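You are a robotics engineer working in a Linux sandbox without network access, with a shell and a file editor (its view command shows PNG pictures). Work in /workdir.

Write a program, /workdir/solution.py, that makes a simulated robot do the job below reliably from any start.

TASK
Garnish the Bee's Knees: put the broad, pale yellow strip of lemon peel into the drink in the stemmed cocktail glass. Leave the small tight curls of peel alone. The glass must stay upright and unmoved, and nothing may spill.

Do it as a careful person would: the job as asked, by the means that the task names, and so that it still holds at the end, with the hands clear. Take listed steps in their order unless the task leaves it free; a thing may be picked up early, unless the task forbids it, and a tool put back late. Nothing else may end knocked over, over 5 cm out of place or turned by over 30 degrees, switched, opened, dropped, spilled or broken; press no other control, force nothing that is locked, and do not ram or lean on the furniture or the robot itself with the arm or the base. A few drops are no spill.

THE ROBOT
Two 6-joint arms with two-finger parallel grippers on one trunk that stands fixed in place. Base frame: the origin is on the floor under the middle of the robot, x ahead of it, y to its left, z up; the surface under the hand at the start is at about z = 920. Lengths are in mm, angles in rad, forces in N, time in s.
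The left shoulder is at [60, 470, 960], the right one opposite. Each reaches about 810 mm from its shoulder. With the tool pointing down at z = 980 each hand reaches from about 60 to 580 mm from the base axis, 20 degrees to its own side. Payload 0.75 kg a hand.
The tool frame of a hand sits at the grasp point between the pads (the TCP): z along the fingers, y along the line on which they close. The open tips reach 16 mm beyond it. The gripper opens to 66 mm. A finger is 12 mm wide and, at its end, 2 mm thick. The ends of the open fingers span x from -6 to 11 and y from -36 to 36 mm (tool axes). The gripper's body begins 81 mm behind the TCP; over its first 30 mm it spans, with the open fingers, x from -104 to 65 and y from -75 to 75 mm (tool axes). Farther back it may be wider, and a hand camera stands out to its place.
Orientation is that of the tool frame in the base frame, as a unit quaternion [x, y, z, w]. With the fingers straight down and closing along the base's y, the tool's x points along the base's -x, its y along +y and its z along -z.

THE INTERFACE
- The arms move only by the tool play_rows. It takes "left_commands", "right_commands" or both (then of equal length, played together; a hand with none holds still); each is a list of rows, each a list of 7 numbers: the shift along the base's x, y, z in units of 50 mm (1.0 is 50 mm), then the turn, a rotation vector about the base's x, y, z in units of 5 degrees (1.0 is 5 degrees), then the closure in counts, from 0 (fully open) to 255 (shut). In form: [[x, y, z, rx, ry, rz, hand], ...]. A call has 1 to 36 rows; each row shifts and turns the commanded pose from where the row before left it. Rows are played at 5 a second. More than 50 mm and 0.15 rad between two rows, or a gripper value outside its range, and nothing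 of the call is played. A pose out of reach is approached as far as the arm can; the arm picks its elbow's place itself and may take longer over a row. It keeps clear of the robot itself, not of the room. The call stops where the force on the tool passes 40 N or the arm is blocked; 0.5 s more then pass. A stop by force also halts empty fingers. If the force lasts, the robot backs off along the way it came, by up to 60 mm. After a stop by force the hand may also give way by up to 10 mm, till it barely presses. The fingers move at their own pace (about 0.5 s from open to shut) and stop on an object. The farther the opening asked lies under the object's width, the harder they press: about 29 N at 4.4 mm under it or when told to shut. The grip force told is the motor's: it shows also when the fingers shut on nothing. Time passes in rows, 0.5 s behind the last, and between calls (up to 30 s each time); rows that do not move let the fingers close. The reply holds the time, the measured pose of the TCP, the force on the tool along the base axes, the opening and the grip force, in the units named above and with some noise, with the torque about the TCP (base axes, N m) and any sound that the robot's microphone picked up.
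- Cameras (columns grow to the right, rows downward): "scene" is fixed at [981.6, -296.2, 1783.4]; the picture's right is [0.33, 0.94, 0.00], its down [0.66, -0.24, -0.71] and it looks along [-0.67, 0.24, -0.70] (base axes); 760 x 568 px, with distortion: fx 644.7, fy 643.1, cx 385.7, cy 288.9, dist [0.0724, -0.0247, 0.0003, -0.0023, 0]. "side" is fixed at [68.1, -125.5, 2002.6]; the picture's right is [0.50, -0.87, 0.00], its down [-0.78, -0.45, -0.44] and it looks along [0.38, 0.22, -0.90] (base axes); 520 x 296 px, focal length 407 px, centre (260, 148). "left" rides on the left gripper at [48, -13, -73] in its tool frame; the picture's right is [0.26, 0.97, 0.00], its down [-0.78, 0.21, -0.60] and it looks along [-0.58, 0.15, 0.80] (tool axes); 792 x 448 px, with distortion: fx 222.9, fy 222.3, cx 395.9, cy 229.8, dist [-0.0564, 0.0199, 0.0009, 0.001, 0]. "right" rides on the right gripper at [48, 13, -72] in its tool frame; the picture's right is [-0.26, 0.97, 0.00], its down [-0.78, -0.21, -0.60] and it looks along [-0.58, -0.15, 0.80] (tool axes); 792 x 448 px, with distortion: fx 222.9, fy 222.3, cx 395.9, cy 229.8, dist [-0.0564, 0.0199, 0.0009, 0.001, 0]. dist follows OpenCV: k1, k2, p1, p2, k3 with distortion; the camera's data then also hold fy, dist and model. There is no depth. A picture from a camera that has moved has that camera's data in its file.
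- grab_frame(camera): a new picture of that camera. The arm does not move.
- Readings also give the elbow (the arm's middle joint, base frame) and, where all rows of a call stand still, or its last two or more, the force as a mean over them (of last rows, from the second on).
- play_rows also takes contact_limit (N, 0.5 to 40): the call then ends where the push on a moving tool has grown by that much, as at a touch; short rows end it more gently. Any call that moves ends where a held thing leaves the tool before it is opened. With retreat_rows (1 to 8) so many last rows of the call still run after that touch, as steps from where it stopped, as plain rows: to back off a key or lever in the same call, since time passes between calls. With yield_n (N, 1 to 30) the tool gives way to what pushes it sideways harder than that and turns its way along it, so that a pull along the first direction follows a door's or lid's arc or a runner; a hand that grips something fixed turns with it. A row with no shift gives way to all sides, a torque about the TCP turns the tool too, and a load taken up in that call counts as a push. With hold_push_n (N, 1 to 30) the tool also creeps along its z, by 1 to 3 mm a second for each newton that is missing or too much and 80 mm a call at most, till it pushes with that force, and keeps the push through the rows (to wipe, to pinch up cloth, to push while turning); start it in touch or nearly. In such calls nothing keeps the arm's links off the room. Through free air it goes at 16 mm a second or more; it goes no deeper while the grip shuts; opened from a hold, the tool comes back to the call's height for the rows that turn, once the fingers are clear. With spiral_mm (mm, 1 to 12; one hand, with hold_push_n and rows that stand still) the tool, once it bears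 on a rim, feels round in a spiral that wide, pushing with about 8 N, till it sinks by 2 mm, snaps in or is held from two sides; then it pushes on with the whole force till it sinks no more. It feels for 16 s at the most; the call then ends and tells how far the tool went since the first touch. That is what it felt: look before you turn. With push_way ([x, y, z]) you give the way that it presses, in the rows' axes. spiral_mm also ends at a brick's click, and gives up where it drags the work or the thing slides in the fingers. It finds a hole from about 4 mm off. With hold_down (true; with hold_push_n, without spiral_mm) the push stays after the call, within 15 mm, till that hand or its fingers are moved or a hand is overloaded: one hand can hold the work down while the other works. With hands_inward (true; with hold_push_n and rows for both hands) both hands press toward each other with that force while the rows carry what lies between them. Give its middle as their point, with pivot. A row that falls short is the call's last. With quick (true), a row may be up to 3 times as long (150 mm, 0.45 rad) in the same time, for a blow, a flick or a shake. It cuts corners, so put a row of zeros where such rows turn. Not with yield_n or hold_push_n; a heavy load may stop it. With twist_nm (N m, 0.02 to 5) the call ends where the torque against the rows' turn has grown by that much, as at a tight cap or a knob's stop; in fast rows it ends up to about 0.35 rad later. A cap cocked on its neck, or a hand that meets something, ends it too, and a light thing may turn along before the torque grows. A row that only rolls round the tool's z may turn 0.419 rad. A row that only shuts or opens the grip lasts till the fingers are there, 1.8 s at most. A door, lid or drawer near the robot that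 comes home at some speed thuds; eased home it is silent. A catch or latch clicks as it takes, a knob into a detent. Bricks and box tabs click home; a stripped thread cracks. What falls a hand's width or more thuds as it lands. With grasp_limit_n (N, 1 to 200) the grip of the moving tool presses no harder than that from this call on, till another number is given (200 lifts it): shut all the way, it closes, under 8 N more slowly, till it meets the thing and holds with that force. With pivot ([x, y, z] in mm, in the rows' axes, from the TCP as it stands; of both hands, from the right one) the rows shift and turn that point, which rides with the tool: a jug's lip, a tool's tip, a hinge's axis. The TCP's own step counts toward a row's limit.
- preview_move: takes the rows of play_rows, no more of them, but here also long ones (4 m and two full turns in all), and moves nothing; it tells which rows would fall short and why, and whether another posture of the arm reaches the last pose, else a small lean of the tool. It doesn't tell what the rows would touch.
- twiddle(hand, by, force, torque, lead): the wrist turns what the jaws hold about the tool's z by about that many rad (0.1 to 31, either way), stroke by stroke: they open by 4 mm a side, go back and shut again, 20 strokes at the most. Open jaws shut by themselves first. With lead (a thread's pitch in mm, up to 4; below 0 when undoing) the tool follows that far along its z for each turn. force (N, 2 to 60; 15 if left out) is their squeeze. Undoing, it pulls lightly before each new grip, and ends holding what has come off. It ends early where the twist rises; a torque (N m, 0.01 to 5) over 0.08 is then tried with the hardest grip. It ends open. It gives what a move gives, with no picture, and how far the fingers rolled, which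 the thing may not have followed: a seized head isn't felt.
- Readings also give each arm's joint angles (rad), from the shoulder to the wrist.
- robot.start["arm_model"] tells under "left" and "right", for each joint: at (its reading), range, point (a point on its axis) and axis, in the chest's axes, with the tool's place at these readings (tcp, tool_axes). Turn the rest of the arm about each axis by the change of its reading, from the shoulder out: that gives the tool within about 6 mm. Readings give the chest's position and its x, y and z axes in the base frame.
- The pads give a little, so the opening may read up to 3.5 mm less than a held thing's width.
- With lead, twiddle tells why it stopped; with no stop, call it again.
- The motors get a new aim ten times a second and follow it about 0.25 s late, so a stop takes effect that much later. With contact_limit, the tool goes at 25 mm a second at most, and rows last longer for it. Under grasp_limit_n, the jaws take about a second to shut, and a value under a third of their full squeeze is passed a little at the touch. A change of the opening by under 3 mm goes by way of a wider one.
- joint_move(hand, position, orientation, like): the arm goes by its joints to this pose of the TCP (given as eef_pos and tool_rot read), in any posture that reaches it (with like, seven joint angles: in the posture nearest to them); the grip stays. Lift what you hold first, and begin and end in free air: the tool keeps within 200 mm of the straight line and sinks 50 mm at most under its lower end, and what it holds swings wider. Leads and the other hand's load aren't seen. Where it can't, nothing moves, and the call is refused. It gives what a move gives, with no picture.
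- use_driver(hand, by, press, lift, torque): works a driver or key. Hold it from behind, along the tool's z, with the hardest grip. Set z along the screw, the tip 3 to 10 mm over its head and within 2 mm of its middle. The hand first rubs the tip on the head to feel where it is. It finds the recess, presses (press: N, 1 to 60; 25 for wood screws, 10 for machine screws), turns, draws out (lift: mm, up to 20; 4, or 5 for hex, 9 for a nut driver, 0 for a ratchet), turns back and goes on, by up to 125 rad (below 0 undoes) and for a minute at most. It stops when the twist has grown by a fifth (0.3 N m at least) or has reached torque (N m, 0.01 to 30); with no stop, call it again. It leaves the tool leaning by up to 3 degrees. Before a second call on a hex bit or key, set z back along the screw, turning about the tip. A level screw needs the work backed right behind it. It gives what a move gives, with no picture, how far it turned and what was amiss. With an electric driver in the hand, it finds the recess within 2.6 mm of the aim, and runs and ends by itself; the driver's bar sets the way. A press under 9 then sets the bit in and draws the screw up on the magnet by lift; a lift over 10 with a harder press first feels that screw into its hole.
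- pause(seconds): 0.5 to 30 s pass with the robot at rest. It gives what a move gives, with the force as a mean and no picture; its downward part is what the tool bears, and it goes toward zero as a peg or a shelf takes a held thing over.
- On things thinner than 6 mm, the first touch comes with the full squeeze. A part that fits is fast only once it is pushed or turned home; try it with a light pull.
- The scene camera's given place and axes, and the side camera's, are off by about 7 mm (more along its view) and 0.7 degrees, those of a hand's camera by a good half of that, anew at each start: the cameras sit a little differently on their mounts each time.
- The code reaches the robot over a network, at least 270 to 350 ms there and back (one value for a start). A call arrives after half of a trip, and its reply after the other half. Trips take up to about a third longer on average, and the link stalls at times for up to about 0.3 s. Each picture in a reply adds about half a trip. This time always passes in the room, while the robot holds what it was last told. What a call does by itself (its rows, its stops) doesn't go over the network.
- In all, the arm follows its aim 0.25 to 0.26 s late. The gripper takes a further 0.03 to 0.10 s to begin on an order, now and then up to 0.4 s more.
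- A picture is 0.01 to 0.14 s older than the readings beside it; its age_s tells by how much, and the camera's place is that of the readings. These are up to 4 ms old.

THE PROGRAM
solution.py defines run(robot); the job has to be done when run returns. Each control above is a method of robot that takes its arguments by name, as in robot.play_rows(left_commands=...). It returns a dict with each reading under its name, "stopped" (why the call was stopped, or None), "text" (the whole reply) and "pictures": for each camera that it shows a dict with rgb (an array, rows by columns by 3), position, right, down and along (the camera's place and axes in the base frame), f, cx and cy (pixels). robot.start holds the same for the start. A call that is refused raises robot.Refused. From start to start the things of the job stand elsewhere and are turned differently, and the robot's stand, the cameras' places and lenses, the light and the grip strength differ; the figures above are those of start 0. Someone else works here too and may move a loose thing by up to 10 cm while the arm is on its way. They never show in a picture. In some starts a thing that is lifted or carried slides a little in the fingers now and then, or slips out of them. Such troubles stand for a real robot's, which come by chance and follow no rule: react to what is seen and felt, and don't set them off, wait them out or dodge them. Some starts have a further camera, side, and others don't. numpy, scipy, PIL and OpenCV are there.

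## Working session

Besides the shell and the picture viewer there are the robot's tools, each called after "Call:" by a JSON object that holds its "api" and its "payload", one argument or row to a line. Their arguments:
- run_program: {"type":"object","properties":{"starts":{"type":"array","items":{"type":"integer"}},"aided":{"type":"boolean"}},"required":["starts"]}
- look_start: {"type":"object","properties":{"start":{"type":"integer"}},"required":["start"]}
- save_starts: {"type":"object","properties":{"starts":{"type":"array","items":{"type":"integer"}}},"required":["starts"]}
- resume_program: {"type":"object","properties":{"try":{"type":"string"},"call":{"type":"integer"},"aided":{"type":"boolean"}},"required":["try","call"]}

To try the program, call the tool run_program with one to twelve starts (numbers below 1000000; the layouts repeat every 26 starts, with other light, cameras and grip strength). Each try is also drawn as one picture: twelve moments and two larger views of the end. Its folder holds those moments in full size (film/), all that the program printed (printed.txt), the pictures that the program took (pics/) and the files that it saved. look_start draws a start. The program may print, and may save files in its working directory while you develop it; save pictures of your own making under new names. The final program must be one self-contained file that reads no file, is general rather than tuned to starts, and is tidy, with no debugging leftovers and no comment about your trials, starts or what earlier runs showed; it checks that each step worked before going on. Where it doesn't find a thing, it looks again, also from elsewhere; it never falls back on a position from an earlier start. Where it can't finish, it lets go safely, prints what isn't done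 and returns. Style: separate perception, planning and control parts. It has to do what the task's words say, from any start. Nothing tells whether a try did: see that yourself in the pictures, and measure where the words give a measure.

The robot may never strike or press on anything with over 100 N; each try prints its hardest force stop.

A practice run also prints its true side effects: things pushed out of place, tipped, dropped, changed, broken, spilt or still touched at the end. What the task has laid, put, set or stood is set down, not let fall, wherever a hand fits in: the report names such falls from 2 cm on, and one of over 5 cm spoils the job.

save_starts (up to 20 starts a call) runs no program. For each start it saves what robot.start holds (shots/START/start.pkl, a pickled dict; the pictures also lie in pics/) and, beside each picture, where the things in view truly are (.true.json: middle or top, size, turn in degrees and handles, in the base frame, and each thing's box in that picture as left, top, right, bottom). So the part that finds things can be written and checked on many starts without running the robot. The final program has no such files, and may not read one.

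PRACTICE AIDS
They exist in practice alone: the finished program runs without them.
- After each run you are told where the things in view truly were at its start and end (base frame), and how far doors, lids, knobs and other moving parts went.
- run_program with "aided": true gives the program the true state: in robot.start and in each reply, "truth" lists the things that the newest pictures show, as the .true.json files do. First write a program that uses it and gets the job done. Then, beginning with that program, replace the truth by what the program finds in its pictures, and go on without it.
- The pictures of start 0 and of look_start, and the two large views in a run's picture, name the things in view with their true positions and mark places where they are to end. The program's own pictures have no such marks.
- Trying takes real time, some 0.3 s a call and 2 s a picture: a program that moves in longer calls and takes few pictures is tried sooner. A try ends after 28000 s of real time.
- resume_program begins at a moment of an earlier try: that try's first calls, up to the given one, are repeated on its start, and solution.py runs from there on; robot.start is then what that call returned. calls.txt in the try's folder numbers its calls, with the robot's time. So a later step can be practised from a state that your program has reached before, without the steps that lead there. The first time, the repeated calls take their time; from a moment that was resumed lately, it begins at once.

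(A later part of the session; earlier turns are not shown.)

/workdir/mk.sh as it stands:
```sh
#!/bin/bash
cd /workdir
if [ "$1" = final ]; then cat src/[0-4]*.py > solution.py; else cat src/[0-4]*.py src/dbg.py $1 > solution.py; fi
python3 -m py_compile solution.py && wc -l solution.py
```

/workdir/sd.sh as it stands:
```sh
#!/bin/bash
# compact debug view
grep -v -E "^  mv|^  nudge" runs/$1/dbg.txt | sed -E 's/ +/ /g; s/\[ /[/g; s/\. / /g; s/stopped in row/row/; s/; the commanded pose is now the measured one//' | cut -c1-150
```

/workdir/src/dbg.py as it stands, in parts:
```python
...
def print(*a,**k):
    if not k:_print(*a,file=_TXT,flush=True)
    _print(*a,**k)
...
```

View /workdir/v/a.png

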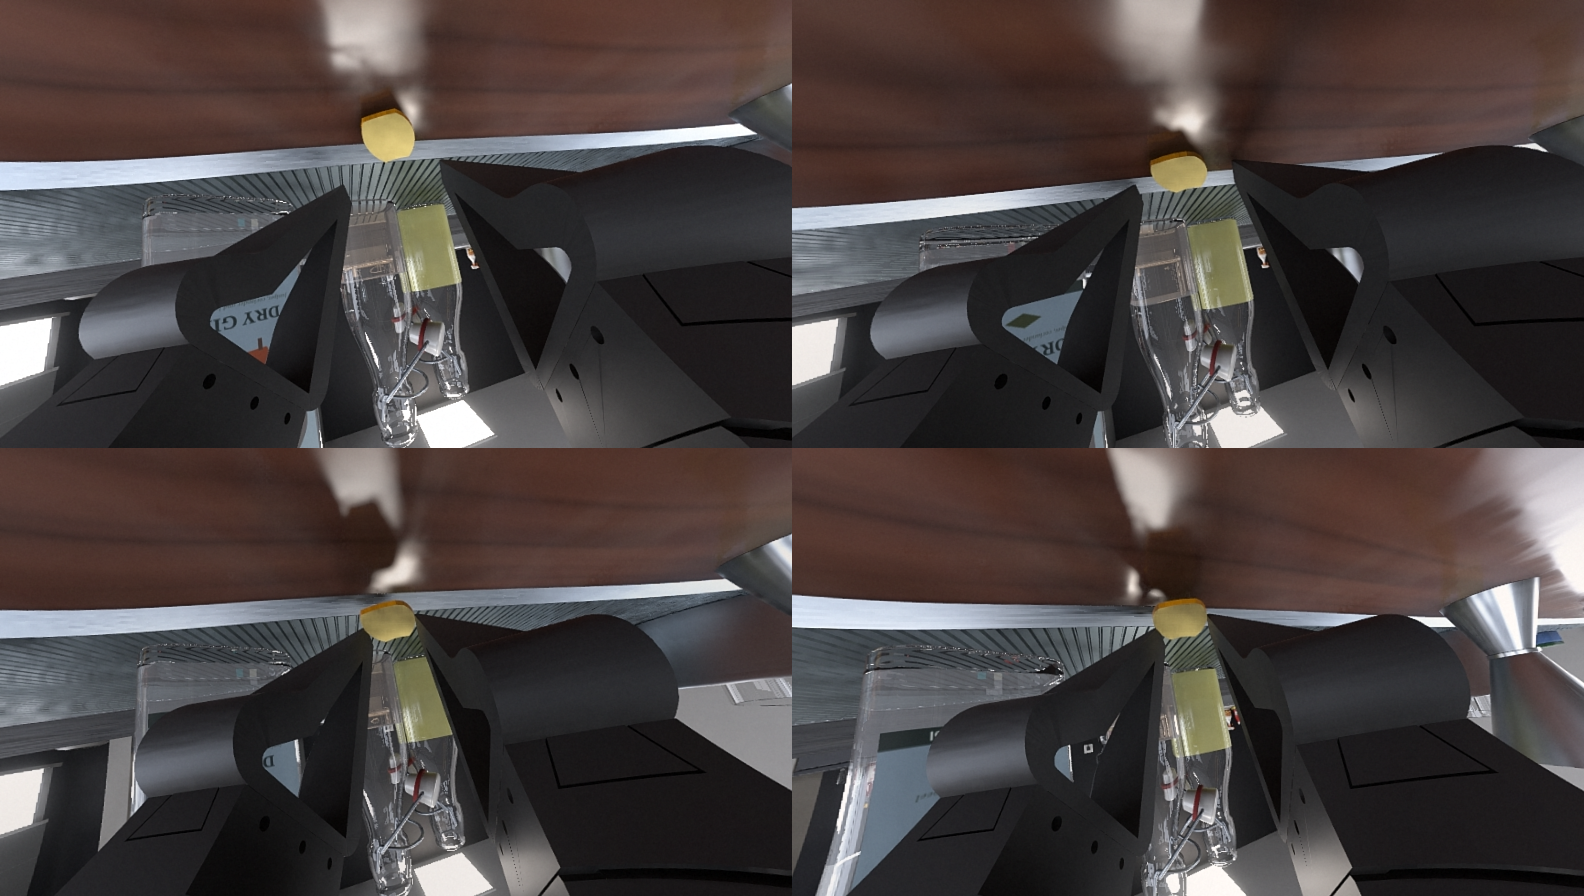

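```bash
cd /workdir && sed -n '/^# Planning/,/^class Setback/p' solution.py | head -330; sed -n 14,140p solution.py
```

```text
# Planning
# ======================================================================================

TRAVEL_Z = RIM_Z + 50.0
EASY_STRETCH = 568.0  # beyond it, the joints' friction reads as ever more force
FAR_RANGES, CLOSE_RANGES = (220.0, 160.0), (130.0, 145.0, 130.0, 150.0, 130.0)  # of looks at the rim
LOW_LIFT = 18.0
RELAY_COST = 3.0
SURELY_COUNTER_X = 400.0

# The hand as balls (x, y, z, radius in the tool frame); a finger's y counts from its pad.
BODY_BALLS = ([(0, y, -93, 27) for y in (-58, -29, 0, 29, 58)]
              + [(-40, 0, -115, 26), (-82, 0, -110, 33), (50, 0, -80, 22), (30, 0, -105, 24)]
              + [(0, 0, z, 36) for z in (-135, -170, -200)])
FINGER_BALLS = [(4, 2, 10, 6), (4, 5, -4, 10), (2, 10, -22, 16), (3, 12, -45, 22), (0, 12, -68, 24)]


def park_pose(side):
    return np.array([300.0, SHOULDER[side][1], 1140.0]), tool_frame(0.0, 0.0)


def lookouts():
    """Poses from which the hands' cameras see the counter from above."""
    return [(side, np.array([x, sign * y, 1150.0]), tool_frame(-sign * swing, 0.15))
            for x, y, swing in ((350.0, 150.0, 0.5), (370.0, 380.0, 0.0))
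            for side, sign in (("left", 1.0), ("right", -1.0))]


def drawn_in(side, tip, frame, limit=EASY_STRETCH):
    """A pose, moved level toward the shoulder as far as it takes to keep the arm's stretch within a limit."""
    wrist = wrist_place(tip, frame) - SHOULDER[side]
    outward = np.hypot(wrist[0], wrist[1])
    excess = max(outward - np.sqrt(limit**2 - wrist[2] ** 2), 0.0)
    return tip - excess * np.r_[wrist[:2], 0.0] / outward, frame


def raised(side, pose, shift):
    """A pose above another one that strains the arm no more."""
    tip, frame = pose
    return drawn_in(side, tip + shift, frame, max(stretch(side, tip, frame), EASY_STRETCH))


def arm_balls(side, poses, opening):
    """Centres (pose by ball) and radii of balls that cover the hand and the forearm along a path."""
    balls = np.array(BODY_BALLS + [(x, sign * (y + opening / 2), z, radius)
                                   for x, y, z, radius in FINGER_BALLS for sign in (-1, 1)])
    centres = []
    for tip, frame in poses:
        q, wrist = inverse_kinematics(side, tip, frame), wrist_place(tip, frame)
        forearm = (turn("z", q[0]) @ turn("y", q[1] + q[2]))[:, 2]
        centres.append(np.vstack([tip + (balls[:, :3] - TIP) @ frame.T,
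                                  wrist - np.outer([50, 100, 150, 200], forearm)]))
    return np.array(centres), np.r_[balls[:, 3], [34.0] * 4]


def glass_clearance(centres, radii, glass):
    """Least gap between balls and the bowl, stem and foot of the glass."""
    sideways = np.linalg.norm(centres[..., :2] - glass[:2], axis=-1)
    gaps = [np.hypot(np.maximum(sideways - radius, 0), centres[..., 2] - np.clip(centres[..., 2], low, high)) - radii
            for radius, low, high in ((RIM_RADIUS + 2, RIM_Z - BOWL_DEPTH, RIM_Z), (6.0, COUNTER_Z, RIM_Z),
                                      (FOOT_RADIUS, COUNTER_Z, COUNTER_Z + 4))]
    return float(np.min(gaps))


def clutter_cost(centres, radii, clutter):
    """Grows with how deep balls dip into space that may be taken."""
    offsets = np.array([[0, 0, -1], [1, 0, 0], [-1, 0, 0], [0, 1, 0], [0, -1, 0]])
    points = centres[:, :, None] + offsets * (radii + 10)[:, None, None]
    depth = clutter.height_at(points) - np.maximum(points[..., 2], COUNTER_Z)
    return float(np.clip(depth, 0, 40).max(axis=(0, 2)).sum() / 60)


def reach_cost(side, poses):
    if not all(reachable(side, *pose) for pose in poses):
        return np.inf
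    excess = max(stretch(side, *pose) for pose in poses) - EASY_STRETCH
    return (max(excess + 25.0, 0.0) / 45) ** 2 + (max(excess, 0.0) / 15) ** 2


def sweep_cost(side, path, opening, scene):
    """For the reach and the room that a path takes; infinite where it can't be done."""
    cost = reach_cost(side, path)
    if np.isinf(cost):
        return cost
    swept = path[:1] + [pose for a, b in zip(path, path[1:]) for pose in course(side, a, b, 25.0, 0.3)]
    balls = arm_balls(side, swept, opening)
    clearance = glass_clearance(*balls, scene.glass.place)
    if clearance < 6.0 or not all(reachable(side, *pose) for pose in swept):
        return np.inf
    return cost + (max(32.0 - clearance, 0.0) / 8) ** 2 + clutter_cost(*balls, scene.clutter)


def cheapest(options):
    return min((option for option in options if option and np.isfinite(option.cost)),
               key=lambda option: option.cost, default=None)


@dataclass
class Grasp:
    """A way of coming down on the strip: to take it, or to set it down."""

    side: str
    centre: np.ndarray  # of the strip
    heading: float
    tilt: float
    slant: float = 0.0  # from the heading to the strip's long axis
    cost: float = 0.0

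    @property
    def endwise(self):
        """Whether the fingers hold the strip end to end, which is less firm than across."""
        return abs(self.slant) > np.radians(75)

    @property
    def span(self):
        return STRIP_LENGTH if self.endwise else STRIP_WIDTH

    @property
    def opening(self):
        return STRIP_WIDTH + (STRIP_LENGTH - STRIP_WIDTH) * abs(np.sin(self.slant)) + 22.0

    @property
    def overlap(self):
        """How far the tips reach past the strip's middle. Leaning tips that stay short of it squeeze it out forward."""
        return 4.8 + (0.0 if self.endwise else 6.8 * max(self.tilt - 0.35, 0.0))

    @property
    def frame(self):
        return tool_frame(self.heading, self.tilt)

    def path(self):
        """Poses from the travel height down to where the fingers' lower corners touch the counter."""
        frame, ahead = self.frame, level(self.heading)
        tip_height = 4.9 * np.sin(self.tilt) - 0.6 * np.cos(self.tilt)
        touch = self.centre + (tip_height - STRIP_RISE) * UP + self.overlap * ahead
        entry = -frame[:, 2] * (TRAVEL_Z - touch[2]) / np.cos(self.tilt) - 15.0 * ahead
        shifts = (entry, -85.0 * frame[:, 2], 42.0 * UP, LOW_LIFT * UP, 0.0)
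        return [raised(self.side, (touch, frame), shift) for shift in shifts]

    def lifts(self):
        """Ways from just over the counter up to the travel height, from the way down to the steepest."""
        way_up = self.path()[-2::-1]
        return [way_up] + [way_up[:k] + [raised(self.side, way_up[k - 1], (TRAVEL_Z - way_up[k - 1][0][2]) * UP)]
                           for k in (3, 1)]

    def costed(self, scene):
        off_line = wrapped(self.heading - bearing(self.side, self.centre))
        slant = np.degrees(abs(self.slant))
        self.cost = (sweep_cost(self.side, self.path(), self.opening, scene) + 0.5 * (off_line / np.radians(70)) ** 2
                     + 0.5 * ((self.tilt - np.radians(22)) / np.radians(20)) ** 2
                     + (0.8 + ((90 - slant) / 9) ** 2 if self.endwise else min((slant / 8) ** 2, 3.0 + slant / 10)))
        return self


def plan_grasps(side, scene):
    """An arm's best grasps across the strip and end to end, as far as there are any."""
    strip, options = scene.strip, []
    for turned, tilt in itertools.product(np.radians(range(0, 360, 10)), np.radians([0, 10, 20, 30, 35, 40, 45])):
        heading = wrapped(strip.heading - turned)
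        if abs(wrapped(heading - bearing(side, strip.place))) < np.radians(115):
            options.append(Grasp(side, strip.place, heading, tilt, wrapped(turned, np.pi)).costed(scene))
    bests = [cheapest(grasp for grasp in options if grasp.endwise == endwise) for endwise in (False, True)]
    return list(filter(None, bests))


@dataclass
class Serving:
    """A way of bringing the strip into the glass."""

    side: str
    heading: float
    tilt: float
    cost: float = 0.0

    def look_pose(self, rim_centre, distance):
        """The camera at a distance from the rim, which shows clear of the fingers."""
        tilt = min(self.tilt, np.radians(50))
        frame, sight = tool_frame(self.heading, tilt), tool_frame(self.heading, tilt + np.radians(9))[:, 2]
        return drawn_in(self.side, rim_centre - distance * sight - frame @ (HAND_CAMERA - TIP), frame)

    def release_pose(self, rim_centre, span):
        """The tips over the middle of the drink, as low as the fingers keep clear of the rim."""
        frame, forward = tool_frame(self.heading, self.tilt), 6.0 * np.sin(self.tilt) * level(self.heading)
        corner, root = np.array(FINGER_EDGES[0][:2]) + [0.0, span / 2 + RELEASE_GAP, 0.0]
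        edge = forward + (corner + np.linspace(0, 1.5, 40)[:, None] * (root - corner) - TIP) @ frame.T
        lowest = edge[np.hypot(edge[:, 0], edge[:, 1]) > RIM_RADIUS - 5, 2].min()
        return rim_centre + forward - min(lowest - 6.0, 4.0) * UP, frame


def plan_serving(side, span, scene):
    """The best way for an arm to reach into the glass, or None."""
    glass, options = scene.glass.place, []
    for swing, tilt in itertools.product((0, -15, 15, -30, 30), np.arange(25, 71, 2.5)):
        serving = Serving(side, bearing(side, glass) + np.radians(swing), np.radians(tilt))
        path = [serving.look_pose(glass, distance) for distance in FAR_RANGES + CLOSE_RANGES[:1]]
        path.append(serving.release_pose(glass, span))
        if all(reachable(side, *pose) for pose in path):
            serving.cost = (reach_cost(side, path[-1:]) + (swing / 25) ** 2 + 0.5 * ((tilt - 28) / 20) ** 2
                            + (max(tilt - 50, 0) / 8) ** 2
                            + 0.3 * clutter_cost(*arm_balls(side, path, span), scene.clutter))
            options.append(serving)
    return cheapest(options)


@dataclass
class Plan:
    """Take the strip and carry it along a route: to the glass, or to be set down for a better grasp."""

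    grasp: Grasp
    route: list
    server: str  # the arm that is to put it into the glass
    cost: float
    lowering: Grasp = None


def is_lofty(route):
    return max(tip[2] for tip, _ in route) > TRAVEL_Z - 20.0


def carry_cost(grasp, route, scene):
    """For the room that a route takes, and for the risk and the harm of losing the strip on it."""
    tips = np.array([tip for tip, _ in route])
    length = np.linalg.norm(np.diff(tips, axis=0), axis=1).sum() + 40.0 * np.linalg.norm(route[-1][1] - route[0][1])
    risk = length / (150.0 if is_lofty(route) else 400.0) * (8.0 if grasp.endwise else 1.0)
    overhang = max(min(tips[0, 0], SURELY_COUNTER_X) - tips[:, 0].min(), 0.0)
    return risk + overhang / 25.0 + sweep_cost(grasp.side, route, grasp.span, scene)


def plan_direct(grasp, scene):
    """Bring the strip to the glass with the arm that takes it; None if that can't be done."""
    serving = plan_serving(grasp.side, grasp.span, scene)
    if not serving:
        return None
    routes = [lift + [serving.look_pose(scene.glass.place, CLOSE_RANGES[0])] for lift in grasp.lifts()]
    return cheapest(Plan(grasp, route, grasp.side, grasp.cost + serving.cost + carry_cost(grasp, route, scene))
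                    for route in routes)


def relay_places(scene):
    """Ways in which the strip could lie on the bare counter to be served from there: (cost, server, spot, axis)."""
    surroundings = np.pad(lattice([0.0, 0.0], [50.0, 50.0], 10.0), ((0, 0), (0, 1)))
    servings = list(filter(None, (plan_serving(side, STRIP_WIDTH, scene) for side in SHOULDER)))
    places = []
    for x, y in lattice([480.0, 0.0], [90.0, 330.0], 30.0):
        spot = np.array([x, y, STRIP_Z])
        crowding = 30.0 * np.mean(scene.clutter.height_at(spot + surroundings) > COUNTER_Z)
        distance = apart(spot, scene.glass.place)
        if crowding > 15.0 or not 125.0 < distance < 340.0:
            continue
        for serving, swing in itertools.product(servings, np.radians(range(-60, 61, 15))):
            axis = bearing(serving.side, spot) + swing
            taking = cheapest(Grasp(serving.side, spot, axis, tilt).costed(scene) for tilt in np.radians([22, 38]))
            if taking:
                cost = crowding + taking.cost + serving.cost + (TRAVEL_Z - spot[2] + distance) / 150.0
                places.append((cost, serving.side, spot, axis))
    return sorted(places, key=lambda place: place[0])


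def plan_relay(grasp, places, limit, scene):
    """Shift the strip to the best of some places, at less than a limiting cost; None if that can't be done."""
    best, slant = None, np.pi / 2 if grasp.endwise else 0.0
    for onward_cost, server, spot, axis in places:
        if grasp.cost + onward_cost > limit:
            break
        heading = bearing(grasp.side, spot) + wrapped(axis - slant - bearing(grasp.side, spot), np.pi)
        lowering = Grasp(grasp.side, spot, heading, grasp.tilt, slant).costed(scene)
        cost = grasp.cost + onward_cost + lowering.cost
        if cost < limit:
            low = [grasp.path()[-2], lowering.path()[-2]]
            routes = [low] + [lift + lowering.lifts()[-1][::-1] for lift in grasp.lifts()]
            plan = cheapest(Plan(grasp, route, server, cost + carry_cost(grasp, route, scene), lowering)
                            for route in routes)
            if plan and plan.cost < limit:
                best, limit = plan, plan.cost
    return best


def plan_job(scene, relays_made):
    """The best way to get the strip into the glass, or None. Each relay that was made counts against another."""
    if not scene.strip:
        return None
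    grasps = sorted((grasp for side in SHOULDER for grasp in plan_grasps(side, scene)), key=lambda grasp: grasp.cost)
    direct = cheapest(plan_direct(grasp, scene) for grasp in grasps)
    limit = direct.cost - RELAY_COST * (1 + relays_made) if direct else np.inf
    if not grasps or limit < grasps[0].cost + 2.0:
        return direct
    best, places = direct, relay_places(scene)
    for grasp in grasps:
        relay = plan_relay(grasp, places, limit, scene)
        if relay:
            best, limit = relay, relay.cost
    return best


# ======================================================================================
# Control
# ======================================================================================

ROW_SHIFT, ROW_TURN, MOST_ROWS = 50.0, np.radians(5.0), 36
FAST, SLOW, CREEP = 22.0, 10.0, 4.0  # mm in a row
SHUT = 255.0
GRIP_FORCE, SQUARING_FORCE, HOLD_FORCE = 12.0, 7.0, 3.0


class Setback(Exception):
from scipy.spatial.transform import Rotation

# ======================================================================================
# Models: the things of the job, the arm and the cameras
# ======================================================================================

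UP = np.array([0.0, 0.0, 1.0])
COUNTER_Z = 920.0

# The edge of the strip's face from its widest point: it is barrel-shaped, and one end curls up a little.
HALF_EDGE = np.array([[-17.7, 0.0, -0.55], [-17.55, 2.9, -0.3], [-17.0, 5.8, 0.35], [-13.9, 7.6, 0.25],
                      [-10.8, 8.95, 0.05], [-7.65, 9.9, -0.25], [-4.55, 10.5, -0.5], [-1.4, 10.8, -0.75],
                      [1.7, 10.8, -0.95], [4.8, 10.45, -1.0], [7.95, 9.9, -0.9], [11.05, 9.15, -0.6],
                      [14.15, 8.2, -0.05], [17.3, 7.1, 0.8], [20.4, 5.85, 2.0], [20.05, 2.9, 1.5], [19.9, 0.0, 1.35]])
STRIP_EDGE = np.vstack([HALF_EDGE, HALF_EDGE[-2:0:-1] * [1, -1, 1]])
STRIP_LENGTH, STRIP_WIDTH = 37.5, 21.5
STRIP_SPREAD = np.array([10.0, 5.2])  # standard deviations of its area, along and across
STRIP_RISE = 4.0  # its face above the surface that it lies on
STRIP_Z = COUNTER_Z + STRIP_RISE

GLASS_HEIGHT, BOWL_DEPTH = 118.0, 48.0
RIM_RADIUS = 43.3
FOOT_RADIUS = 34.0
DRINK_RADIUS, DRINK_BELOW_RIM = 42.3, 11.3
RIM_Z = COUNTER_Z + GLASS_HEIGHT

SHOULDER = {"left": np.array([60.0, 470.0, 960.0]), "right": np.array([60.0, -470.0, 960.0])}
UPPER_ARM = np.array([60.0, 0.0, 300.0])
FOREARM = 300.0
WRIST_TO_TCP = 200.0
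TIP = np.array([4.5, 0.0, 16.0])  # the point between the fingertips, in the tool frame
HAND_CAMERA = np.array([48.0, 0.0, -72.0])
FULL_OPENING, EMPTY_OPENING = 66.0, 1.2
RELEASE_GAP = 4.0  # by which each finger gives way to let go
LONGEST_STRETCH = 598.0  # from the shoulder to the wrist
JOINT_LOW = np.array([-2.9, -1.7, 0.2, -2.9, 0.2, -2.9])
JOINT_HIGH = np.array([2.9, 1.17, 3.0, 2.9, 2.13, 2.9])


def turn(axis, angle):
    """Rotation matrix about the y or z axis."""
    c, s = np.cos(angle), np.sin(angle)
    if axis == "z":
        return np.array([[c, -s, 0.0], [s, c, 0.0], [0.0, 0.0, 1.0]])
    return np.array([[c, 0.0, s], [0.0, 1.0, 0.0], [-s, 0.0, c]])


def level(heading):
    """Horizontal unit vector."""
    return np.array([np.cos(heading), np.sin(heading), 0.0])


def wrapped(angle, period=2 * np.pi):
    return (angle + period / 2) % period - period / 2


def apart(a, b):
    """Horizontal distance."""
    return float(np.hypot(a[0] - b[0], a[1] - b[1]))


def bearing(side, point):
    """Heading from a shoulder to a point."""
    offset = point[:2] - SHOULDER[side][:2]
    return float(np.arctan2(offset[1], offset[0]))


def tool_frame(heading, tilt):
    """Tool axes with the fingers leaning from straight down toward a heading, both tips level."""
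    return turn("z", heading) @ turn("y", -tilt) @ np.diag([-1.0, 1.0, -1.0])


def wrist_place(tip, frame):
    return tip - frame @ (TIP + WRIST_TO_TCP * UP)


def stretch(side, tip, frame):
    return float(np.linalg.norm(wrist_place(tip, frame) - SHOULDER[side]))


def forward_kinematics(side, q):
    """Tip position and tool axes at six joint angles."""
    upper = turn("z", q[0]) @ turn("y", q[1])
    fore = upper @ turn("y", q[2])
    frame = fore @ turn("z", q[3]) @ turn("y", q[4]) @ turn("z", q[5])
    wrist = SHOULDER[side] + upper @ UPPER_ARM + FOREARM * fore[:, 2]
    return wrist + frame @ (TIP + WRIST_TO_TCP * UP), frame


def inverse_kinematics(side, tip, frame):
    """Joint angles with the elbow up; a wrist beyond reach is drawn in toward the shoulder."""
    wrist = wrist_place(tip, frame) - SHOULDER[side]
    upper, crank = np.linalg.norm(UPPER_ARM), np.arctan2(UPPER_ARM[0], UPPER_ARM[2])
    span = min(np.linalg.norm(wrist), LONGEST_STRETCH + 4)
    bend = np.arccos((span**2 - upper**2 - FOREARM**2) / (2 * upper * FOREARM))
    waist = np.arctan2(wrist[1], wrist[0])
    lean = np.arctan2(np.hypot(wrist[0], wrist[1]), wrist[2])
    lean -= np.arctan2(FOREARM * np.sin(bend), upper + FOREARM * np.cos(bend))
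    hand = (turn("z", waist) @ turn("y", lean + bend)).T @ frame
    return np.array([waist, lean - crank, bend + crank, np.arctan2(hand[1, 2], hand[0, 2]),
                     np.arccos(np.clip(hand[2, 2], -1, 1)), np.arctan2(hand[2, 1], -hand[2, 0])])


def reachable(side, tip, frame, limit=LONGEST_STRETCH):
    if stretch(side, tip, frame) > limit:
        return False
    q = inverse_kinematics(side, tip, frame)
    return bool(np.all(q > JOINT_LOW) and np.all(q < JOINT_HIGH))


def between(start, goal, step, turn_step, yaw=0.0):
    """Evenly spaced poses from one (tip, frame) to another, without the first; yaw is the turn about the vertical."""
    shift = goal[0] - start[0]
    spin = Rotation.from_matrix(turn("z", -yaw) @ goal[1] @ start[1].T).as_rotvec()
    count = max(1, int(np.ceil(max(np.linalg.norm(shift) / step, np.linalg.norm(np.r_[spin, yaw]) / turn_step))))
    shares = np.arange(1, count + 1) / count
    return [(start[0] + share * shift, turn("z", share * yaw) @ rotation @ start[1])
            for share, rotation in zip(shares, Rotation.from_rotvec(np.outer(shares, spin)).as_matrix())]


def course(side, start, goal, step, turn_step):
    """Poses along an arm's straight move, which turns the way round that its wrist can follow."""
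    first, last = (bearing(side, tip) + wrapped(np.arctan2(-frame[0, 1], frame[1, 1]) - bearing(side, tip))
                   for tip, frame in (start, goal))
    return between(start, goal, step, turn_step, last - first)
```

```bash
cd /workdir && ./mk.sh
```

```text
1481 solution.py
```

Call:
{"api": "run_program", "payload": {
  "starts": [2084,2096,2089],
  "aided": true
}}

```text
start 2084: the program ran to its end; ended at 109 s after 56 calls; force stops 0; side effects: none; picture: runs/041_start2084/film.png
truly, at the start (base frame, mm): broad lemon twist middle [588.0, -2.0, 924.0], turned -158.0 degrees; cocktail glass middle [624.0, -233.0, 979.0], turned -107.0 degrees; cocktail strainer middle [425.0, 380.0, 925.0], turned 110.0 degrees; bar spoon middle [410.0, 680.0, 924.0], turned -93.0 degrees; lemon twist middle [535.0, -514.0, 932.0], turned -79.0 degrees; lemon twist middle [551.0, -502.0, 932.0], turned -89.0 degrees; lemon twist middle [567.0, -517.0, 932.0], turned -90.0 degrees; lemon half middle [455.0, -705.0, 951.0], turned -90.0 degrees; garnish dish middle [566.0, -510.0, 929.0], turned -90.0 degrees; lemon wedge middle [373.0, -748.0, 940.0]; ice tongs middle [548.0, 606.0, 929.0], turned -86.0 degrees; cutting board middle [430.0, -750.0, 926.0], turned -90.0 degrees; ice cube middle [629.0, 401.0, 962.0], turned -159.0 degrees; ice cube middle [641.0, 431.0, 962.0], turned 139.0 degrees; jigger middle [565.0, 235.0, 978.0], turned -90.0 degrees; ice cube middle [660.0, 416.0, 976.0], turned 50.0 degrees
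truly, at the end (base frame, mm): broad lemon twist middle [620.0, -236.0, 997.0], turned -156.0 degrees; cocktail glass middle [624.0, -233.0, 979.0], turned -107.0 degrees; cocktail strainer middle [425.0, 380.0, 925.0], turned 110.0 degrees; bar spoon middle [410.0, 680.0, 924.0], turned -93.0 degrees; lemon twist middle [535.0, -514.0, 932.0], turned -79.0 degrees; lemon twist middle [551.0, -502.0, 932.0], turned -89.0 degrees; lemon twist middle [567.0, -517.0, 932.0], turned -90.0 degrees; garnish dish middle [566.0, -510.0, 929.0], turned -90.0 degrees; lemon half middle [455.0, -705.0, 951.0], turned -90.0 degrees; lemon wedge middle [373.0, -748.0, 940.0]; ice tongs middle [548.0, 606.0, 929.0], turned -86.0 degrees; cutting board middle [430.0, -750.0, 926.0], turned -90.0 degrees; ice cube middle [629.0, 401.0, 962.0], turned -159.0 degrees; ice cube middle [641.0, 431.0, 962.0], turned 139.0 degrees; jigger middle [565.0, 235.0, 978.0], turned -90.0 degrees; ice cube middle [660.0, 416.0, 976.0], turned 50.0 degrees
truly, parts that move: honey syrup bottle lever turns from 0 (shut) to 135 (open) degrees: 25 at the start, 25 to 25 on the way, 25 at the end; honey syrup bottle bail turns from 0 (shut) to 170 (open) degrees: 160.2 at the start, 160.2 to 160.2 on the way, 160.2 at the end; honey syrup bottle stopper turns from 0 (shut) to 180 (open) degrees: -63.8 at the start, -63.8 to -63.8 on the way, -63.8 at the end; lemon juice bottle stopper turns from 0 (shut) to 180 (open) degrees: -157.3 at the start, -157.3 to -157.3 on the way, -157.3 at the end; lemon juice bottle bail turns from 0 (shut) to 170 (open) degrees: 168.1 at the start, 168.1 to 168.1 on the way, 168.1 at the end; lemon juice bottle lever turns from 0 (shut) to 135 (open) degrees: 24.3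 at the start, 24.3 to 24.3 on the way, 24.3 at the end
Done: the strip of peel is in the drink.

start 2096: the program ran to its end; ended at 99 s after 53 calls; force stops 0; side effects: none; picture: runs/041_start2096/film.png
truly, at the start (base frame, mm): broad lemon twist middle [384.0, 84.0, 924.0], turned 134.0 degrees; cocktail glass middle [341.0, -5.0, 979.0], turned -94.0 degrees; lemon wedge middle [373.0, -498.0, 940.0]; lemon half middle [455.0, -455.0, 951.0], turned -90.0 degrees; cutting board middle [430.0, -500.0, 926.0], turned -90.0 degrees; lemon half middle [465.0, -540.0, 951.0], turned -50.0 degrees; cocktail strainer middle [425.0, 630.0, 925.0], turned 110.0 degrees; lemon twist middle [307.0, -267.0, 932.0], turned -90.0 degrees; lemon twist middle [275.0, -264.0, 932.0], turned -79.0 degrees; garnish dish middle [306.0, -260.0, 929.0], turned -90.0 degrees; lemon twist middle [291.0, -252.0, 932.0], turned -89.0 degrees; jigger middle [565.0, 485.0, 978.0], turned -90.0 degrees; lemon middle [516.0, -294.0, 953.0]; lemon middle [493.0, -245.0, 951.0]; lemon dish middle [501.0, -270.0, 939.0], turned -90.0 degrees; coaster middle [360.0, -780.0, 923.0], turned -85.0 degrees
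truly, at the end (base frame, mm): cocktail glass middle [341.0, -5.0, 979.0], turned -94.0 degrees; lemon wedge middle [373.0, -498.0, 940.0]; lemon half middle [455.0, -455.0, 951.0], turned -90.0 degrees; cutting board middle [430.0, -500.0, 926.0], turned -90.0 degrees; lemon half middle [465.0, -540.0, 951.0], turned -50.0 degrees; cocktail strainer middle [425.0, 630.0, 925.0], turned 110.0 degrees; lemon twist middle [307.0, -267.0, 932.0], turned -90.0 degrees; lemon twist middle [275.0, -264.0, 932.0], turned -79.0 degrees; garnish dish middle [306.0, -260.0, 929.0], turned -90.0 degrees; lemon twist middle [291.0, -252.0, 932.0], turned -89.0 degrees; jigger middle [565.0, 485.0, 978.0], turned -90.0 degrees; lemon middle [516.0, -294.0, 953.0]; lemon middle [493.0, -245.0, 951.0]; lemon dish middle [501.0, -270.0, 939.0], turned -90.0 degrees; coaster middle [360.0, -780.0, 923.0], turned -85.0 degrees; lemon reamer middle [626.0, -425.0, 951.0], turned 90.0 degrees
truly, parts that move: honey syrup bottle stopper turns from 0 (shut) to 180 (open) degrees: -63.8 at the start, -63.8 to -63.8 on the way, -63.8 at the end; honey syrup bottle bail turns from 0 (shut) to 170 (open) degrees: 160.2 at the start, 160.2 to 160.2 on the way, 160.2 at the end; honey syrup bottle lever turns from 0 (shut) to 135 (open) degrees: 25 at the start, 25 to 25 on the way, 25 at the end
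Done: the strip of peel is in the drink.

start 2089: the program ran to its end; ended at 306 s after 138 calls; force stops 0; side effects: none; picture: runs/041_start2089/film.png
truly, at the start (base frame, mm): broad lemon twist middle [563.0, 223.0, 924.0], turned 79.0 degrees; cocktail glass middle [571.0, 3.0, 979.0], turned 17.0 degrees; lemon wedge middle [373.0, -398.0, 940.0]; lemon half middle [465.0, -440.0, 951.0], turned -50.0 degrees; cutting board middle [430.0, -400.0, 926.0], turned -90.0 degrees; lemon half middle [455.0, -355.0, 951.0], turned -90.0 degrees; coaster middle [360.0, -680.0, 923.0], turned -85.0 degrees; jigger middle [565.0, 585.0, 978.0], turned -90.0 degrees; cocktail strainer middle [425.0, 730.0, 925.0], turned 110.0 degrees; small funnel middle [565.0, -610.0, 964.0], turned -90.0 degrees; empty swing-top bottle stopper middle [705.0, -495.0, 1113.0], turned to -0.0 degrees (shut 0.0, open 180.0); honey syrup bottle stopper middle [677.0, 375.0, 1034.0], turned to -63.8 degrees (shut 0.0, open 180.0); empty swing-top bottle bail middle [705.0, -495.0, 1093.0], turned to -0.0 degrees (shut 0.0, open 170.0); honey syrup bottle bail middle [684.0, 363.0, 1050.0], turned to 160.2 degrees (shut 0.0, open 170.0); honey syrup bottle lever middle [691.0, 353.0, 1072.0], turned to 25.0 degrees (shut 0.0, open 135.0); shaker lid middle [705.0, 565.0, 1097.0], turned -90.0 degrees
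truly, at the end (base frame, mm): cocktail glass middle [571.0, 3.0, 979.0], turned 17.0 degrees; lemon wedge middle [373.0, -398.0, 940.0]; lemon half middle [465.0, -440.0, 951.0], turned -50.0 degrees; cutting board middle [430.0, -400.0, 926.0], turned -90.0 degrees; lemon half middle [455.0, -355.0, 951.0], turned -90.0 degrees; coaster middle [360.0, -680.0, 923.0], turned -85.0 degrees; jigger middle [565.0, 585.0, 978.0], turned -90.0 degrees; cocktail strainer middle [425.0, 730.0, 925.0], turned 110.0 degrees; small funnel middle [565.0, -610.0, 964.0], turned -90.0 degrees; empty swing-top bottle stopper middle [705.0, -495.0, 1113.0], turned to -0.0 degrees (shut 0.0, open 180.0); empty swing-top bottle bail middle [705.0, -495.0, 1093.0], turned to -0.0 degrees (shut 0.0, open 170.0); shaker lid middle [705.0, 565.0, 1097.0], turned -90.0 degrees; empty swing-top bottle lever middle [712.0, -495.0, 1068.0], turned to -0.0 degrees (shut 0.0, open 135.0); lemon twist middle [506.0, -164.0, 932.0], turned -79.0 degrees; gin bottle cap middle [670.0, 245.0, 1218.0], turned -120.0 degrees; empty swing-top bottle middle [705.0, -495.0, 1014.0], turned 90.0 degrees
truly, parts that move: empty swing-top bottle stopper turns from 0 (shut) to 180 (open) degrees: -0 at the start, -0 to -0 on the way, -0 at the end; honey syrup bottle stopper turns from 0 (shut) to 180 (open) degrees: -63.8 at the start, -63.8 to -63.8 on the way, -63.8 at the end; empty swing-top bottle bail turns from 0 (shut) to 170 (open) degrees: -0 at the start, -0 to -0 on the way, -0 at the end; honey syrup bottle bail turns from 0 (shut) to 170 (open) degrees: 160.2 at the start, 160.2 to 160.2 on the way, 160.2 at the end; honey syrup bottle lever turns from 0 (shut) to 135 (open) degrees: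 25 at the start, 25 to 25 on the way, 25 at the end; lemon juice bottle bail turns from 0 (shut) to 170 (open) degrees: 168.1 at the start, 168.1 to 168.1 on the way, 168.1 at the end; lemon juice bottle lever turns from 0 (shut) to 135 (open) degrees: 24.3 at the start, 24.3 to 24.3 on the way, 24.3 at the end; empty swing-top bottle lever turns from 0 (shut) to 135 (open) degrees: -0 at the start, -0 to -0 on the way, -0 at the end
Looking again, as the fingers didn't get the strip by its middle.
Looking again, as the left arm stopped (stopped in row 3 (left hand): the held thing left the tool; the commanded pose is now the measured one).
Done: the strip of peel is in the drink.
```

```bash
cd /workdir && cp old/final_v3.py solution.py; sed -n '/touch/,+14p' runs/041_start2084/dbg.txt | sed -E 's/ +/ /g; s/\[ /[/g' | cut -c1-150 | head -40; grep PLAN runs/041_start2084/dbg.txt; echo ---; ./sd.sh 041_start2089 | grep -v " rim\|SERVE"; echo ---; ./sd.sh 041_start2096 | grep -v " rim\|SERVE"
```

```text
 touch 32 err [-0.2 -1.1 0.3] F [-11.5 -13.1 2. ]
 DOWN [0. -0.1 -0.3] tip [-7.1 0.7 0.6] roll 0.1 h 202 0.06
 TRUE 35 twist [587.0, 1.0, 924.0]
 shut 35 20.9
 mv 37 r [590 4 940] err [-1. 0.3 -6. ] F 10 st 588 w 21.5
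 held 39 [388.4 172.5] 21.5
 mv 40 r [554 -39 1088] err [2.6 -1.2 0.4] F 10 st 588 w 21.5
 mv 41 r [617 -234 1080] err [0.3 -0.2 2.7] F 12 st 560 w 21.5
 held 43 [388.4 172.4] 21.5
 rim [622.4 -230.5 1034.1] [1.1 -0.2] 0.92 top ['57:0.19', '58:0.14']
 SERVE right tilt 37.5
 mv 44 r [626 -229 1055] err [1.3 0.1 2. ] F 14 st 556 w 21.5
 mv 45 r [626 -229 1037] err [0.4 0.7 2.2] F 27 st 547 w 21.5
 mv 46 r [626 -229 1030] err [0.5 -1.3 -2.3] F 24 st 544 w 21.5
 mv 47 r [626 -229 1030] err [-1.8 1.2 -2.9] F 10 st 544 w 21.5
PLAN [588.  -6. 924.] 17.1 [ 626. -236. 1038.] 0.77 C10.8 r h23 t45 s0 c5.7 gl94 n3 
PLAN [588.   2. 924.] 17.1 [ 622. -231. 1034.] 0.77 C12.4 r h22 t45 s0 c6.8 gl96 n3 
---
PLAN [555 219 924.] 17.1 [563 -2 1038.] 0.98 C8.8 l h-11 t45 s-90 c1.5 gl125 n2 -> [510 210.] l h30 t45 s90 c1.8 gl80
 see [7.5 15.4 -10.3] tip [179.2 23.2 -178.3] roll 0.2 h 79 0.12
PLAN [563 234 914.] 17.1 [582 13 1030.] 0.98 C9.6 l h-10 t45 s-90 c2.2 gl129 n2 -> [510 210.] l h30 t45 s90 c1.8 gl80
 see [4.1 5.8 1.8] tip [58.3 10.3 -56.3] roll 0.3 h 79 0.09
 see [0.6 0.6 0.3] tip [-4.6 1.3 -38.4] roll 0.5 h 79 0.06
 see [0.8 1.5 0 ] tip [-5 2.6 -19.7] roll -0.1 h 79 0.05
 touch 33 err [1.9 -0.4 0.3] F [-4.8 3.1 1.6]
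 DOWN [1.3 2 -0.3] tip [-5.8 2.2 0.7] roll 0.2 h 80 0.06
 shut 36 36.0
Looking again, as the fingers didn't get the strip by its middle.
PLAN [556 220 924.] 16.7 [563 -2 1038.] 0.98 C8.8 l h-9 t45 s-90 c1.5 gl123 n2 -> [480 210.] l h-2 t45 s90 c1.6 gl141
 see [10.8 15.8 -15.4] tip [183.7 26.4 -186.5] roll -0.4 h 81 0.12
PLAN [567 236 909.] 16.7 [582 13 1030.] 0.98 C11.3 l h-8 t40 s-90 c2.6 gl122 n2 -> [480 210.] l h-2 t40 s90 c1.3 gl138
 see [-0.4 2.3 7.2] tip [48.2 2.9 -54.2] roll 0.4 h 81 0.09
 see [0.1 0.2 0.5] tip [-4.5 0.2 -38.1] roll 0.6 h 81 0.07
 see [0.7 2.1 -0.1] tip [-5.8 0.8 -19 ] roll -0.4 h 80 0.06
 touch 75 err [1 -0.9 0.4] F [-6.8 2.3 3.4]
 DOWN [0.8 1.6 -0.3] tip [-5.3 2.3 1 ] roll 0.1 h 81 0.05
 TRUE 78 twist [545.0, 233.0, 921.0]
 !! 78 ['row 3 (left hand): the held thing left the tool']
Looking again, as the left arm stopped (row 3 (left hand): the held thing left the tool).
PLAN [537 229 924.] 13.6 [563 -2 1038.] 0.98 C5.6 l h26 t40 s0 c1.4 gl90 n3 
 see [1.5 14.9 -8.3] tip [154.3 17.4 -173.9] roll 0.3 h 208 0.13
PLAN [539 244 916.] 13.6 [582 13 1030.] 0.98 C6.9 l h28 t45 s0 c2.5 gl94 n3 
 see [4.1 7.2 -3.6] tip [58.8 6.7 -64.8] roll 0.6 h 208 0.09
 see [0.9 -0 -1.1] tip [-6.7 -0.9 -40.8] roll 1.0 h 208 0.09
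 see [0.6 1.9 0.5] tip [-6 2.2 -17.8] roll -0.4 h 208 0.10
 touch 117 err [1.3 0.6 1.8] F [-4.9 2 3.6]
 DOWN [0.1 1 -1.5] tip [-8.6 0.9 -0.6] roll 0.3 h 209 0.16
 shut 120 21.1
 held 124 [412.7 176.9] 21.4
 held 128 [412.2 177.1] 21.4
 TRUE 132 twist [570.0, 1.0, 997.0]
 drink 1654.0
Done: the strip of peel is in the drink.
---
PLAN [376 72 924.] 16.5 [333 -15 1038.] 0.32 C8.1 l h-54 t45 s10 c4.2 gl21 n3 
 see [6.9 11 4.4] tip [167 14.6 -160.8] roll -0.1 h 133 0.09
PLAN [383 83 928.] 16.5 [339 -4 1041.] 0.32 C7.5 l h-56 t45 s10 c3.7 gl22 n3 
 see [3.4 2 0.7] tip [54.4 3.1 -56.1] roll -0.5 h 134 0.06
 see [0.8 0.4 -0.2] tip [-8.1 1.4 -40.7] roll 0.0 h 134 0.05
 see [0.8 0.3 -0.2] tip [-9.1 2 -20.9] roll -0.2 h 134 0.04
 touch 32 err [0.3 -0.1 -0.2] F [-4.9 3.9 1.2]
 DOWN [0.5 0.5 -0.2] tip [-8.1 0.5 0.8] roll -0.1 h 134 0.07
 shut 35 20.5
 held 39 [416.4 169 ] 21.2
 held 43 [416.6 168.9] 21.2
 TRUE 47 twist [339.0, 2.0, 997.0]
 drink 1883.0
Done: the strip of peel is in the drink.
```

```bash
cd /workdir && cat runs/040_start2096/calls.txt | awk '{printf "%s:%s%s ", $1, int($2), substr($4,1,1)}'; echo; ls runs/040_start2096/pics/*.png | xargs -n1 basename | tr '\n' ' '
cat > exp_read.py <<'E'
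def run(robot):
    s=robot.start
    print({k:v for k,v in s.items() if k in('time_s','stopped','left_width','right_width','left_grip_force','left_ft_force','right_ft_force','left_eef_pos','right_eef_pos','right_moment')})
    print([ (t['centre'],t.get('turn')) for t in s.get('truth') or [] if 'broad' in t['name']])
E
cp exp_read.py solution.py
```

```text
1:0g 2:1g 3:11p 4:12p 5:12g 6:15p 7:16p 8:16g 9:19p 10:20p 11:20g 12:25p 13:26p 14:26g 15:27g 16:27g 17:35p 18:37p 19:39p 20:40p 21:41g 22:43p 23:44p 24:44g 25:45g 26:45g 27:54p 28:55p 29:55g 30:58p 31:60p 32:61p 33:62p 34:62g 35:66p 36:69p 37:70p 38:71p 39:73p 40:75p 41:78p 42:81p 43:82g 44:82g 45:94p 46:95p 47:95g 48:98p 49:99p 50:100g 51:102p 52:103p 53:104g 54:108p 55:109p 56:109g 57:110g 58:111g 59:118p 60:120p 61:123p 62:124p 63:124g 64:126p 65:127p 66:128g 67:128g 68:129g 69:137p 70:138p 71:138g 72:141p 73:143p 74:144p 75:145p 76:145g 77:149p 78:152p 79:153p 80:155p 81:157p 82:159p 83:161p 84:165p 85:165g 86:166g 87:177p 88:178p 89:178g 90:181p 91:182p 92:182g 93:185p 94:186p 95:186g 96:191p 97:192p 98:192g 99:193g 100:193g 101:201p 102:202p 103:205p 104:206p 105:206g 106:208p 107:209p 108:210g 109:210g 110:211g 111:218p 112:219p 113:219g 114:222p 115:224p 116:225p 117:226p 118:226g 119:230p 120:233p 121:234p 122:236p 123:238p 124:239p 125:242p 126:246p 127:246g 128:247g 129:258p 130:259p 131:260g 132:262p 133:264p 134:264g 135:267p 136:268p 137:268g 138:272p 139:273p 140:274g 141:274g 142:275g 143:282p 144:284p 145:286p 146:287p 147:288g 148:290p 149:291p 150:291g 151:292g 152:292g 153:299p 154:301p 155:301g 156:304p 157:305p 158:307p 159:308p 160:308g 161:312p 162:313p 163:314p 164:315p 165:316g 166:320p 167:322p 168:323p 169:324g 170:326p 171:329p 172:330p 173:331p 174:333p 175:334p 176:336p 177:338p 178:339p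 179:339g 180:345p 
000_left.png 000_right.png 000_scene.png 000_side.png 001_scene.png 002_side.png 006_left.png 010_left.png 013_left.png 017_left.png 018_scene.png 019_side.png 026_left.png 029_left.png 030_scene.png 031_side.png 035_left.png 041_left.png 053_scene.png 054_side.png 058_left.png 062_left.png 065_left.png 069_left.png 070_scene.png 071_side.png 077_left.png 081_left.png 082_scene.png 083_side.png 087_left.png 093_left.png 104_scene.png 105_side.png 109_left.png 112_left.png 116_left.png 119_left.png 120_scene.png 121_side.png 127_left.png 130_left.png 131_scene.png 132_side.png 135_left.png 141_left.png 151_scene.png 152_side.png 156_left.png 159_left.png 162_left.png 166_left.png 167_scene.png 168_side.png 173_left.png 177_left.png 178_scene.png 179_side.png 182_left.png 188_left.png 193_left.png 197_left.png 208_left.png 
```

Call:
{"api": "resume_program", "payload": {
  "try": "040_start2084",
  "call": 42,
  "aided": true
}}

```text
start 2084: the program ran to its end; ended at 83 s after 0 calls; force stops 1, the hardest at 40 N; side effects: cocktail twist is still touched; picture: runs/042_start2084/film.png
truly, at the start (base frame, mm): broad lemon twist middle [588.0, -2.0, 924.0], turned -158.0 degrees; cocktail glass middle [624.0, -233.0, 979.0], turned -107.0 degrees; cocktail strainer middle [425.0, 380.0, 925.0], turned 110.0 degrees; bar spoon middle [410.0, 680.0, 924.0], turned -93.0 degrees; lemon twist middle [535.0, -514.0, 932.0], turned -79.0 degrees; lemon twist middle [551.0, -502.0, 932.0], turned -89.0 degrees; lemon twist middle [567.0, -517.0, 932.0], turned -90.0 degrees; lemon half middle [455.0, -705.0, 951.0], turned -90.0 degrees; garnish dish middle [566.0, -510.0, 929.0], turned -90.0 degrees; lemon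 wedge middle [373.0, -748.0, 940.0]; ice tongs middle [548.0, 606.0, 929.0], turned -86.0 degrees; cutting board middle [430.0, -750.0, 926.0], turned -90.0 degrees; ice cube middle [629.0, 401.0, 962.0], turned -159.0 degrees; ice cube middle [641.0, 431.0, 962.0], turned 139.0 degrees; jigger middle [565.0, 235.0, 978.0], turned -90.0 degrees; ice cube middle [660.0, 416.0, 976.0], turned 50.0 degrees
truly, at the end (base frame, mm): broad lemon twist middle [581.0, -10.0, 963.0], turned -157.0 degrees; cocktail glass middle [624.0, -233.0, 979.0], turned -107.0 degrees; honey syrup bottle stopper middle [677.0, 25.0, 1034.0], turned to -63.8 degrees (shut 0.0, open 180.0); honey syrup bottle middle [698.0, -8.0, 1014.0], turned -103.0 degrees; honey syrup bottle bail middle [684.0, 13.0, 1050.0], turned to 160.2 degrees (shut 0.0, open 170.0); gin bottle middle [670.0, -105.0, 1072.0], turned -120.0 degrees; honey syrup bottle lever middle [691.0, 3.0, 1072.0], turned to 25.0 degrees (shut 0.0, open 135.0); lemon juice bottle stopper middle [729.0, 20.0, 1029.0], turned to -157.3 degrees (shut 0.0, open 180.0); lemon juice bottle middle [730.0, 56.0, 1014.0], turned -80.0 degrees; lemon juice bottle bail middle [729.0, 33.0, 1047.0], turned to 168.1 degrees (shut 0.0, open 170.0); lemon juice bottle lever middle [729.0, 42.0, 1072.0], turned to 24.3 degrees (shut 0.0, open 135.0); jigger middle [565.0, 235.0, 978.0], turned -90.0 degrees; cocktail shaker middle [705.0, 215.0, 995.0], turned -90.0 degrees; gin bottle cap middle [670.0, -105.0, 1218.0], turned -120.0 degrees; shaker lid middle [705.0, 215.0, 1097.0], turned -90.0 degrees; cocktail strainer middle [425.0, 380.0, 925.0], turned 110.0 degrees
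truly, parts that move: honey syrup bottle lever turns from 0 (shut) to 135 (open) degrees: 25 at the start, 25 to 25 on the way, 25 at the end; honey syrup bottle bail turns from 0 (shut) to 170 (open) degrees: 160.2 at the start, 160.2 to 160.2 on the way, 160.2 at the end; honey syrup bottle stopper turns from 0 (shut) to 180 (open) degrees: -63.8 at the start, -63.8 to -63.8 on the way, -63.8 at the end; lemon juice bottle stopper turns from 0 (shut) to 180 (open) degrees: -157.3 at the start, -157.3 to -157.3 on the way, -157.3 at the end; lemon juice bottle bail turns from 0 (shut) to 170 (open) degrees: 168.1 at the start, 168.1 to 168.1 on the way, 168.1 at the end; lemon juice bottle lever turns from 0 (shut) to 135 (open) degrees: 24.3 at the start, 24.3 to 24.3 on the way, 24.3 at the end
{'stopped': None, 'time_s': 83.1, 'left_eef_pos': [300.1, 470.0, 1158.6], 'left_ft_force': [0.3, -0.8, 0.4], 'left_width': 66.1, 'left_grip_force': 0.0, 'right_eef_pos': [578.4, -5.5, 974.5], 'right_ft_force': [-0.1, -1.9, -9.6], 'right_moment': [0.33, -0.14, 0.21], 'right_width': 21.5}
[([581.0, -10.0, 962.0], None)]
```

Call:
{"api": "resume_program", "payload": {
  "try": "040_start2084",
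  "call": 41,
  "aided": true
}}

```text
start 2084: the program ran to its end; ended at 82 s after 0 calls; force stops 1, the hardest at 40 N; side effects: cocktail twist is still touched; picture: runs/043_start2084/film.png
truly, at the start (base frame, mm): broad lemon twist middle [588.0, -2.0, 924.0], turned -158.0 degrees; cocktail glass middle [624.0, -233.0, 979.0], turned -107.0 degrees; cocktail strainer middle [425.0, 380.0, 925.0], turned 110.0 degrees; bar spoon middle [410.0, 680.0, 924.0], turned -93.0 degrees; lemon twist middle [535.0, -514.0, 932.0], turned -79.0 degrees; lemon twist middle [551.0, -502.0, 932.0], turned -89.0 degrees; lemon twist middle [567.0, -517.0, 932.0], turned -90.0 degrees; lemon half middle [455.0, -705.0, 951.0], turned -90.0 degrees; garnish dish middle [566.0, -510.0, 929.0], turned -90.0 degrees; lemon wedge middle [373.0, -748.0, 940.0]; ice tongs middle [548.0, 606.0, 929.0], turned -86.0 degrees; cutting board middle [430.0, -750.0, 926.0], turned -90.0 degrees; ice cube middle [629.0, 401.0, 962.0], turned -159.0 degrees; ice cube middle [641.0, 431.0, 962.0], turned 139.0 degrees; jigger middle [565.0, 235.0, 978.0], turned -90.0 degrees; ice cube middle [660.0, 416.0, 976.0], turned 50.0 degrees
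truly, at the end (base frame, mm): broad lemon twist middle [582.0, -6.0, 958.0], turned -156.0 degrees; cocktail glass middle [624.0, -233.0, 979.0], turned -107.0 degrees; honey syrup bottle stopper middle [677.0, 25.0, 1034.0], turned to -63.8 degrees (shut 0.0, open 180.0); honey syrup bottle middle [698.0, -8.0, 1014.0], turned -103.0 degrees; honey syrup bottle bail middle [684.0, 13.0, 1050.0], turned to 160.2 degrees (shut 0.0, open 170.0); gin bottle middle [670.0, -105.0, 1072.0], turned -120.0 degrees; honey syrup bottle lever middle [691.0, 3.0, 1072.0], turned to 25.0 degrees (shut 0.0, open 135.0); lemon juice bottle stopper middle [729.0, 20.0, 1029.0], turned to -157.3 degrees (shut 0.0, open 180.0); lemon juice bottle middle [730.0, 56.0, 1014.0], turned -80.0 degrees; lemon juice bottle bail middle [729.0, 33.0, 1047.0], turned to 168.1 degrees (shut 0.0, open 170.0); lemon juice bottle lever middle [729.0, 42.0, 1072.0], turned to 24.3 degrees (shut 0.0, open 135.0); jigger middle [565.0, 235.0, 978.0], turned -90.0 degrees; cocktail shaker middle [705.0, 215.0, 995.0], turned -90.0 degrees; shaker lid middle [705.0, 215.0, 1097.0], turned -90.0 degrees; gin bottle cap middle [670.0, -105.0, 1218.0], turned -120.0 degrees; cocktail strainer middle [425.0, 380.0, 925.0], turned 110.0 degrees
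truly, parts that move: honey syrup bottle lever turns from 0 (shut) to 135 (open) degrees: 25 at the start, 25 to 25 on the way, 25 at the end; honey syrup bottle bail turns from 0 (shut) to 170 (open) degrees: 160.2 at the start, 160.2 to 160.2 on the way, 160.2 at the end; honey syrup bottle stopper turns from 0 (shut) to 180 (open) degrees: -63.8 at the start, -63.8 to -63.8 on the way, -63.8 at the end; lemon juice bottle stopper turns from 0 (shut) to 180 (open) degrees: -157.3 at the start, -157.3 to -157.3 on the way, -157.3 at the end; lemon juice bottle bail turns from 0 (shut) to 170 (open) degrees: 168.1 at the start, 168.1 to 168.1 on the way, 168.1 at the end; lemon juice bottle lever turns from 0 (shut) to 135 (open) degrees: 24.3 at the start, 24.3 to 24.3 on the way, 24.3 at the end
{'stopped': None, 'time_s': 81.7, 'left_eef_pos': [300.1, 470.0, 1158.6], 'left_ft_force': [0.3, -0.8, 0.4], 'left_width': 66.1, 'left_grip_force': 0.1, 'right_eef_pos': [580.2, -2.3, 970.0], 'right_ft_force': [-18.1, -19.7, -3.0], 'right_moment': [0.1, -0.09, 0.04], 'right_width': 21.5}
[([582.0, -6.0, 958.0], None)]
```

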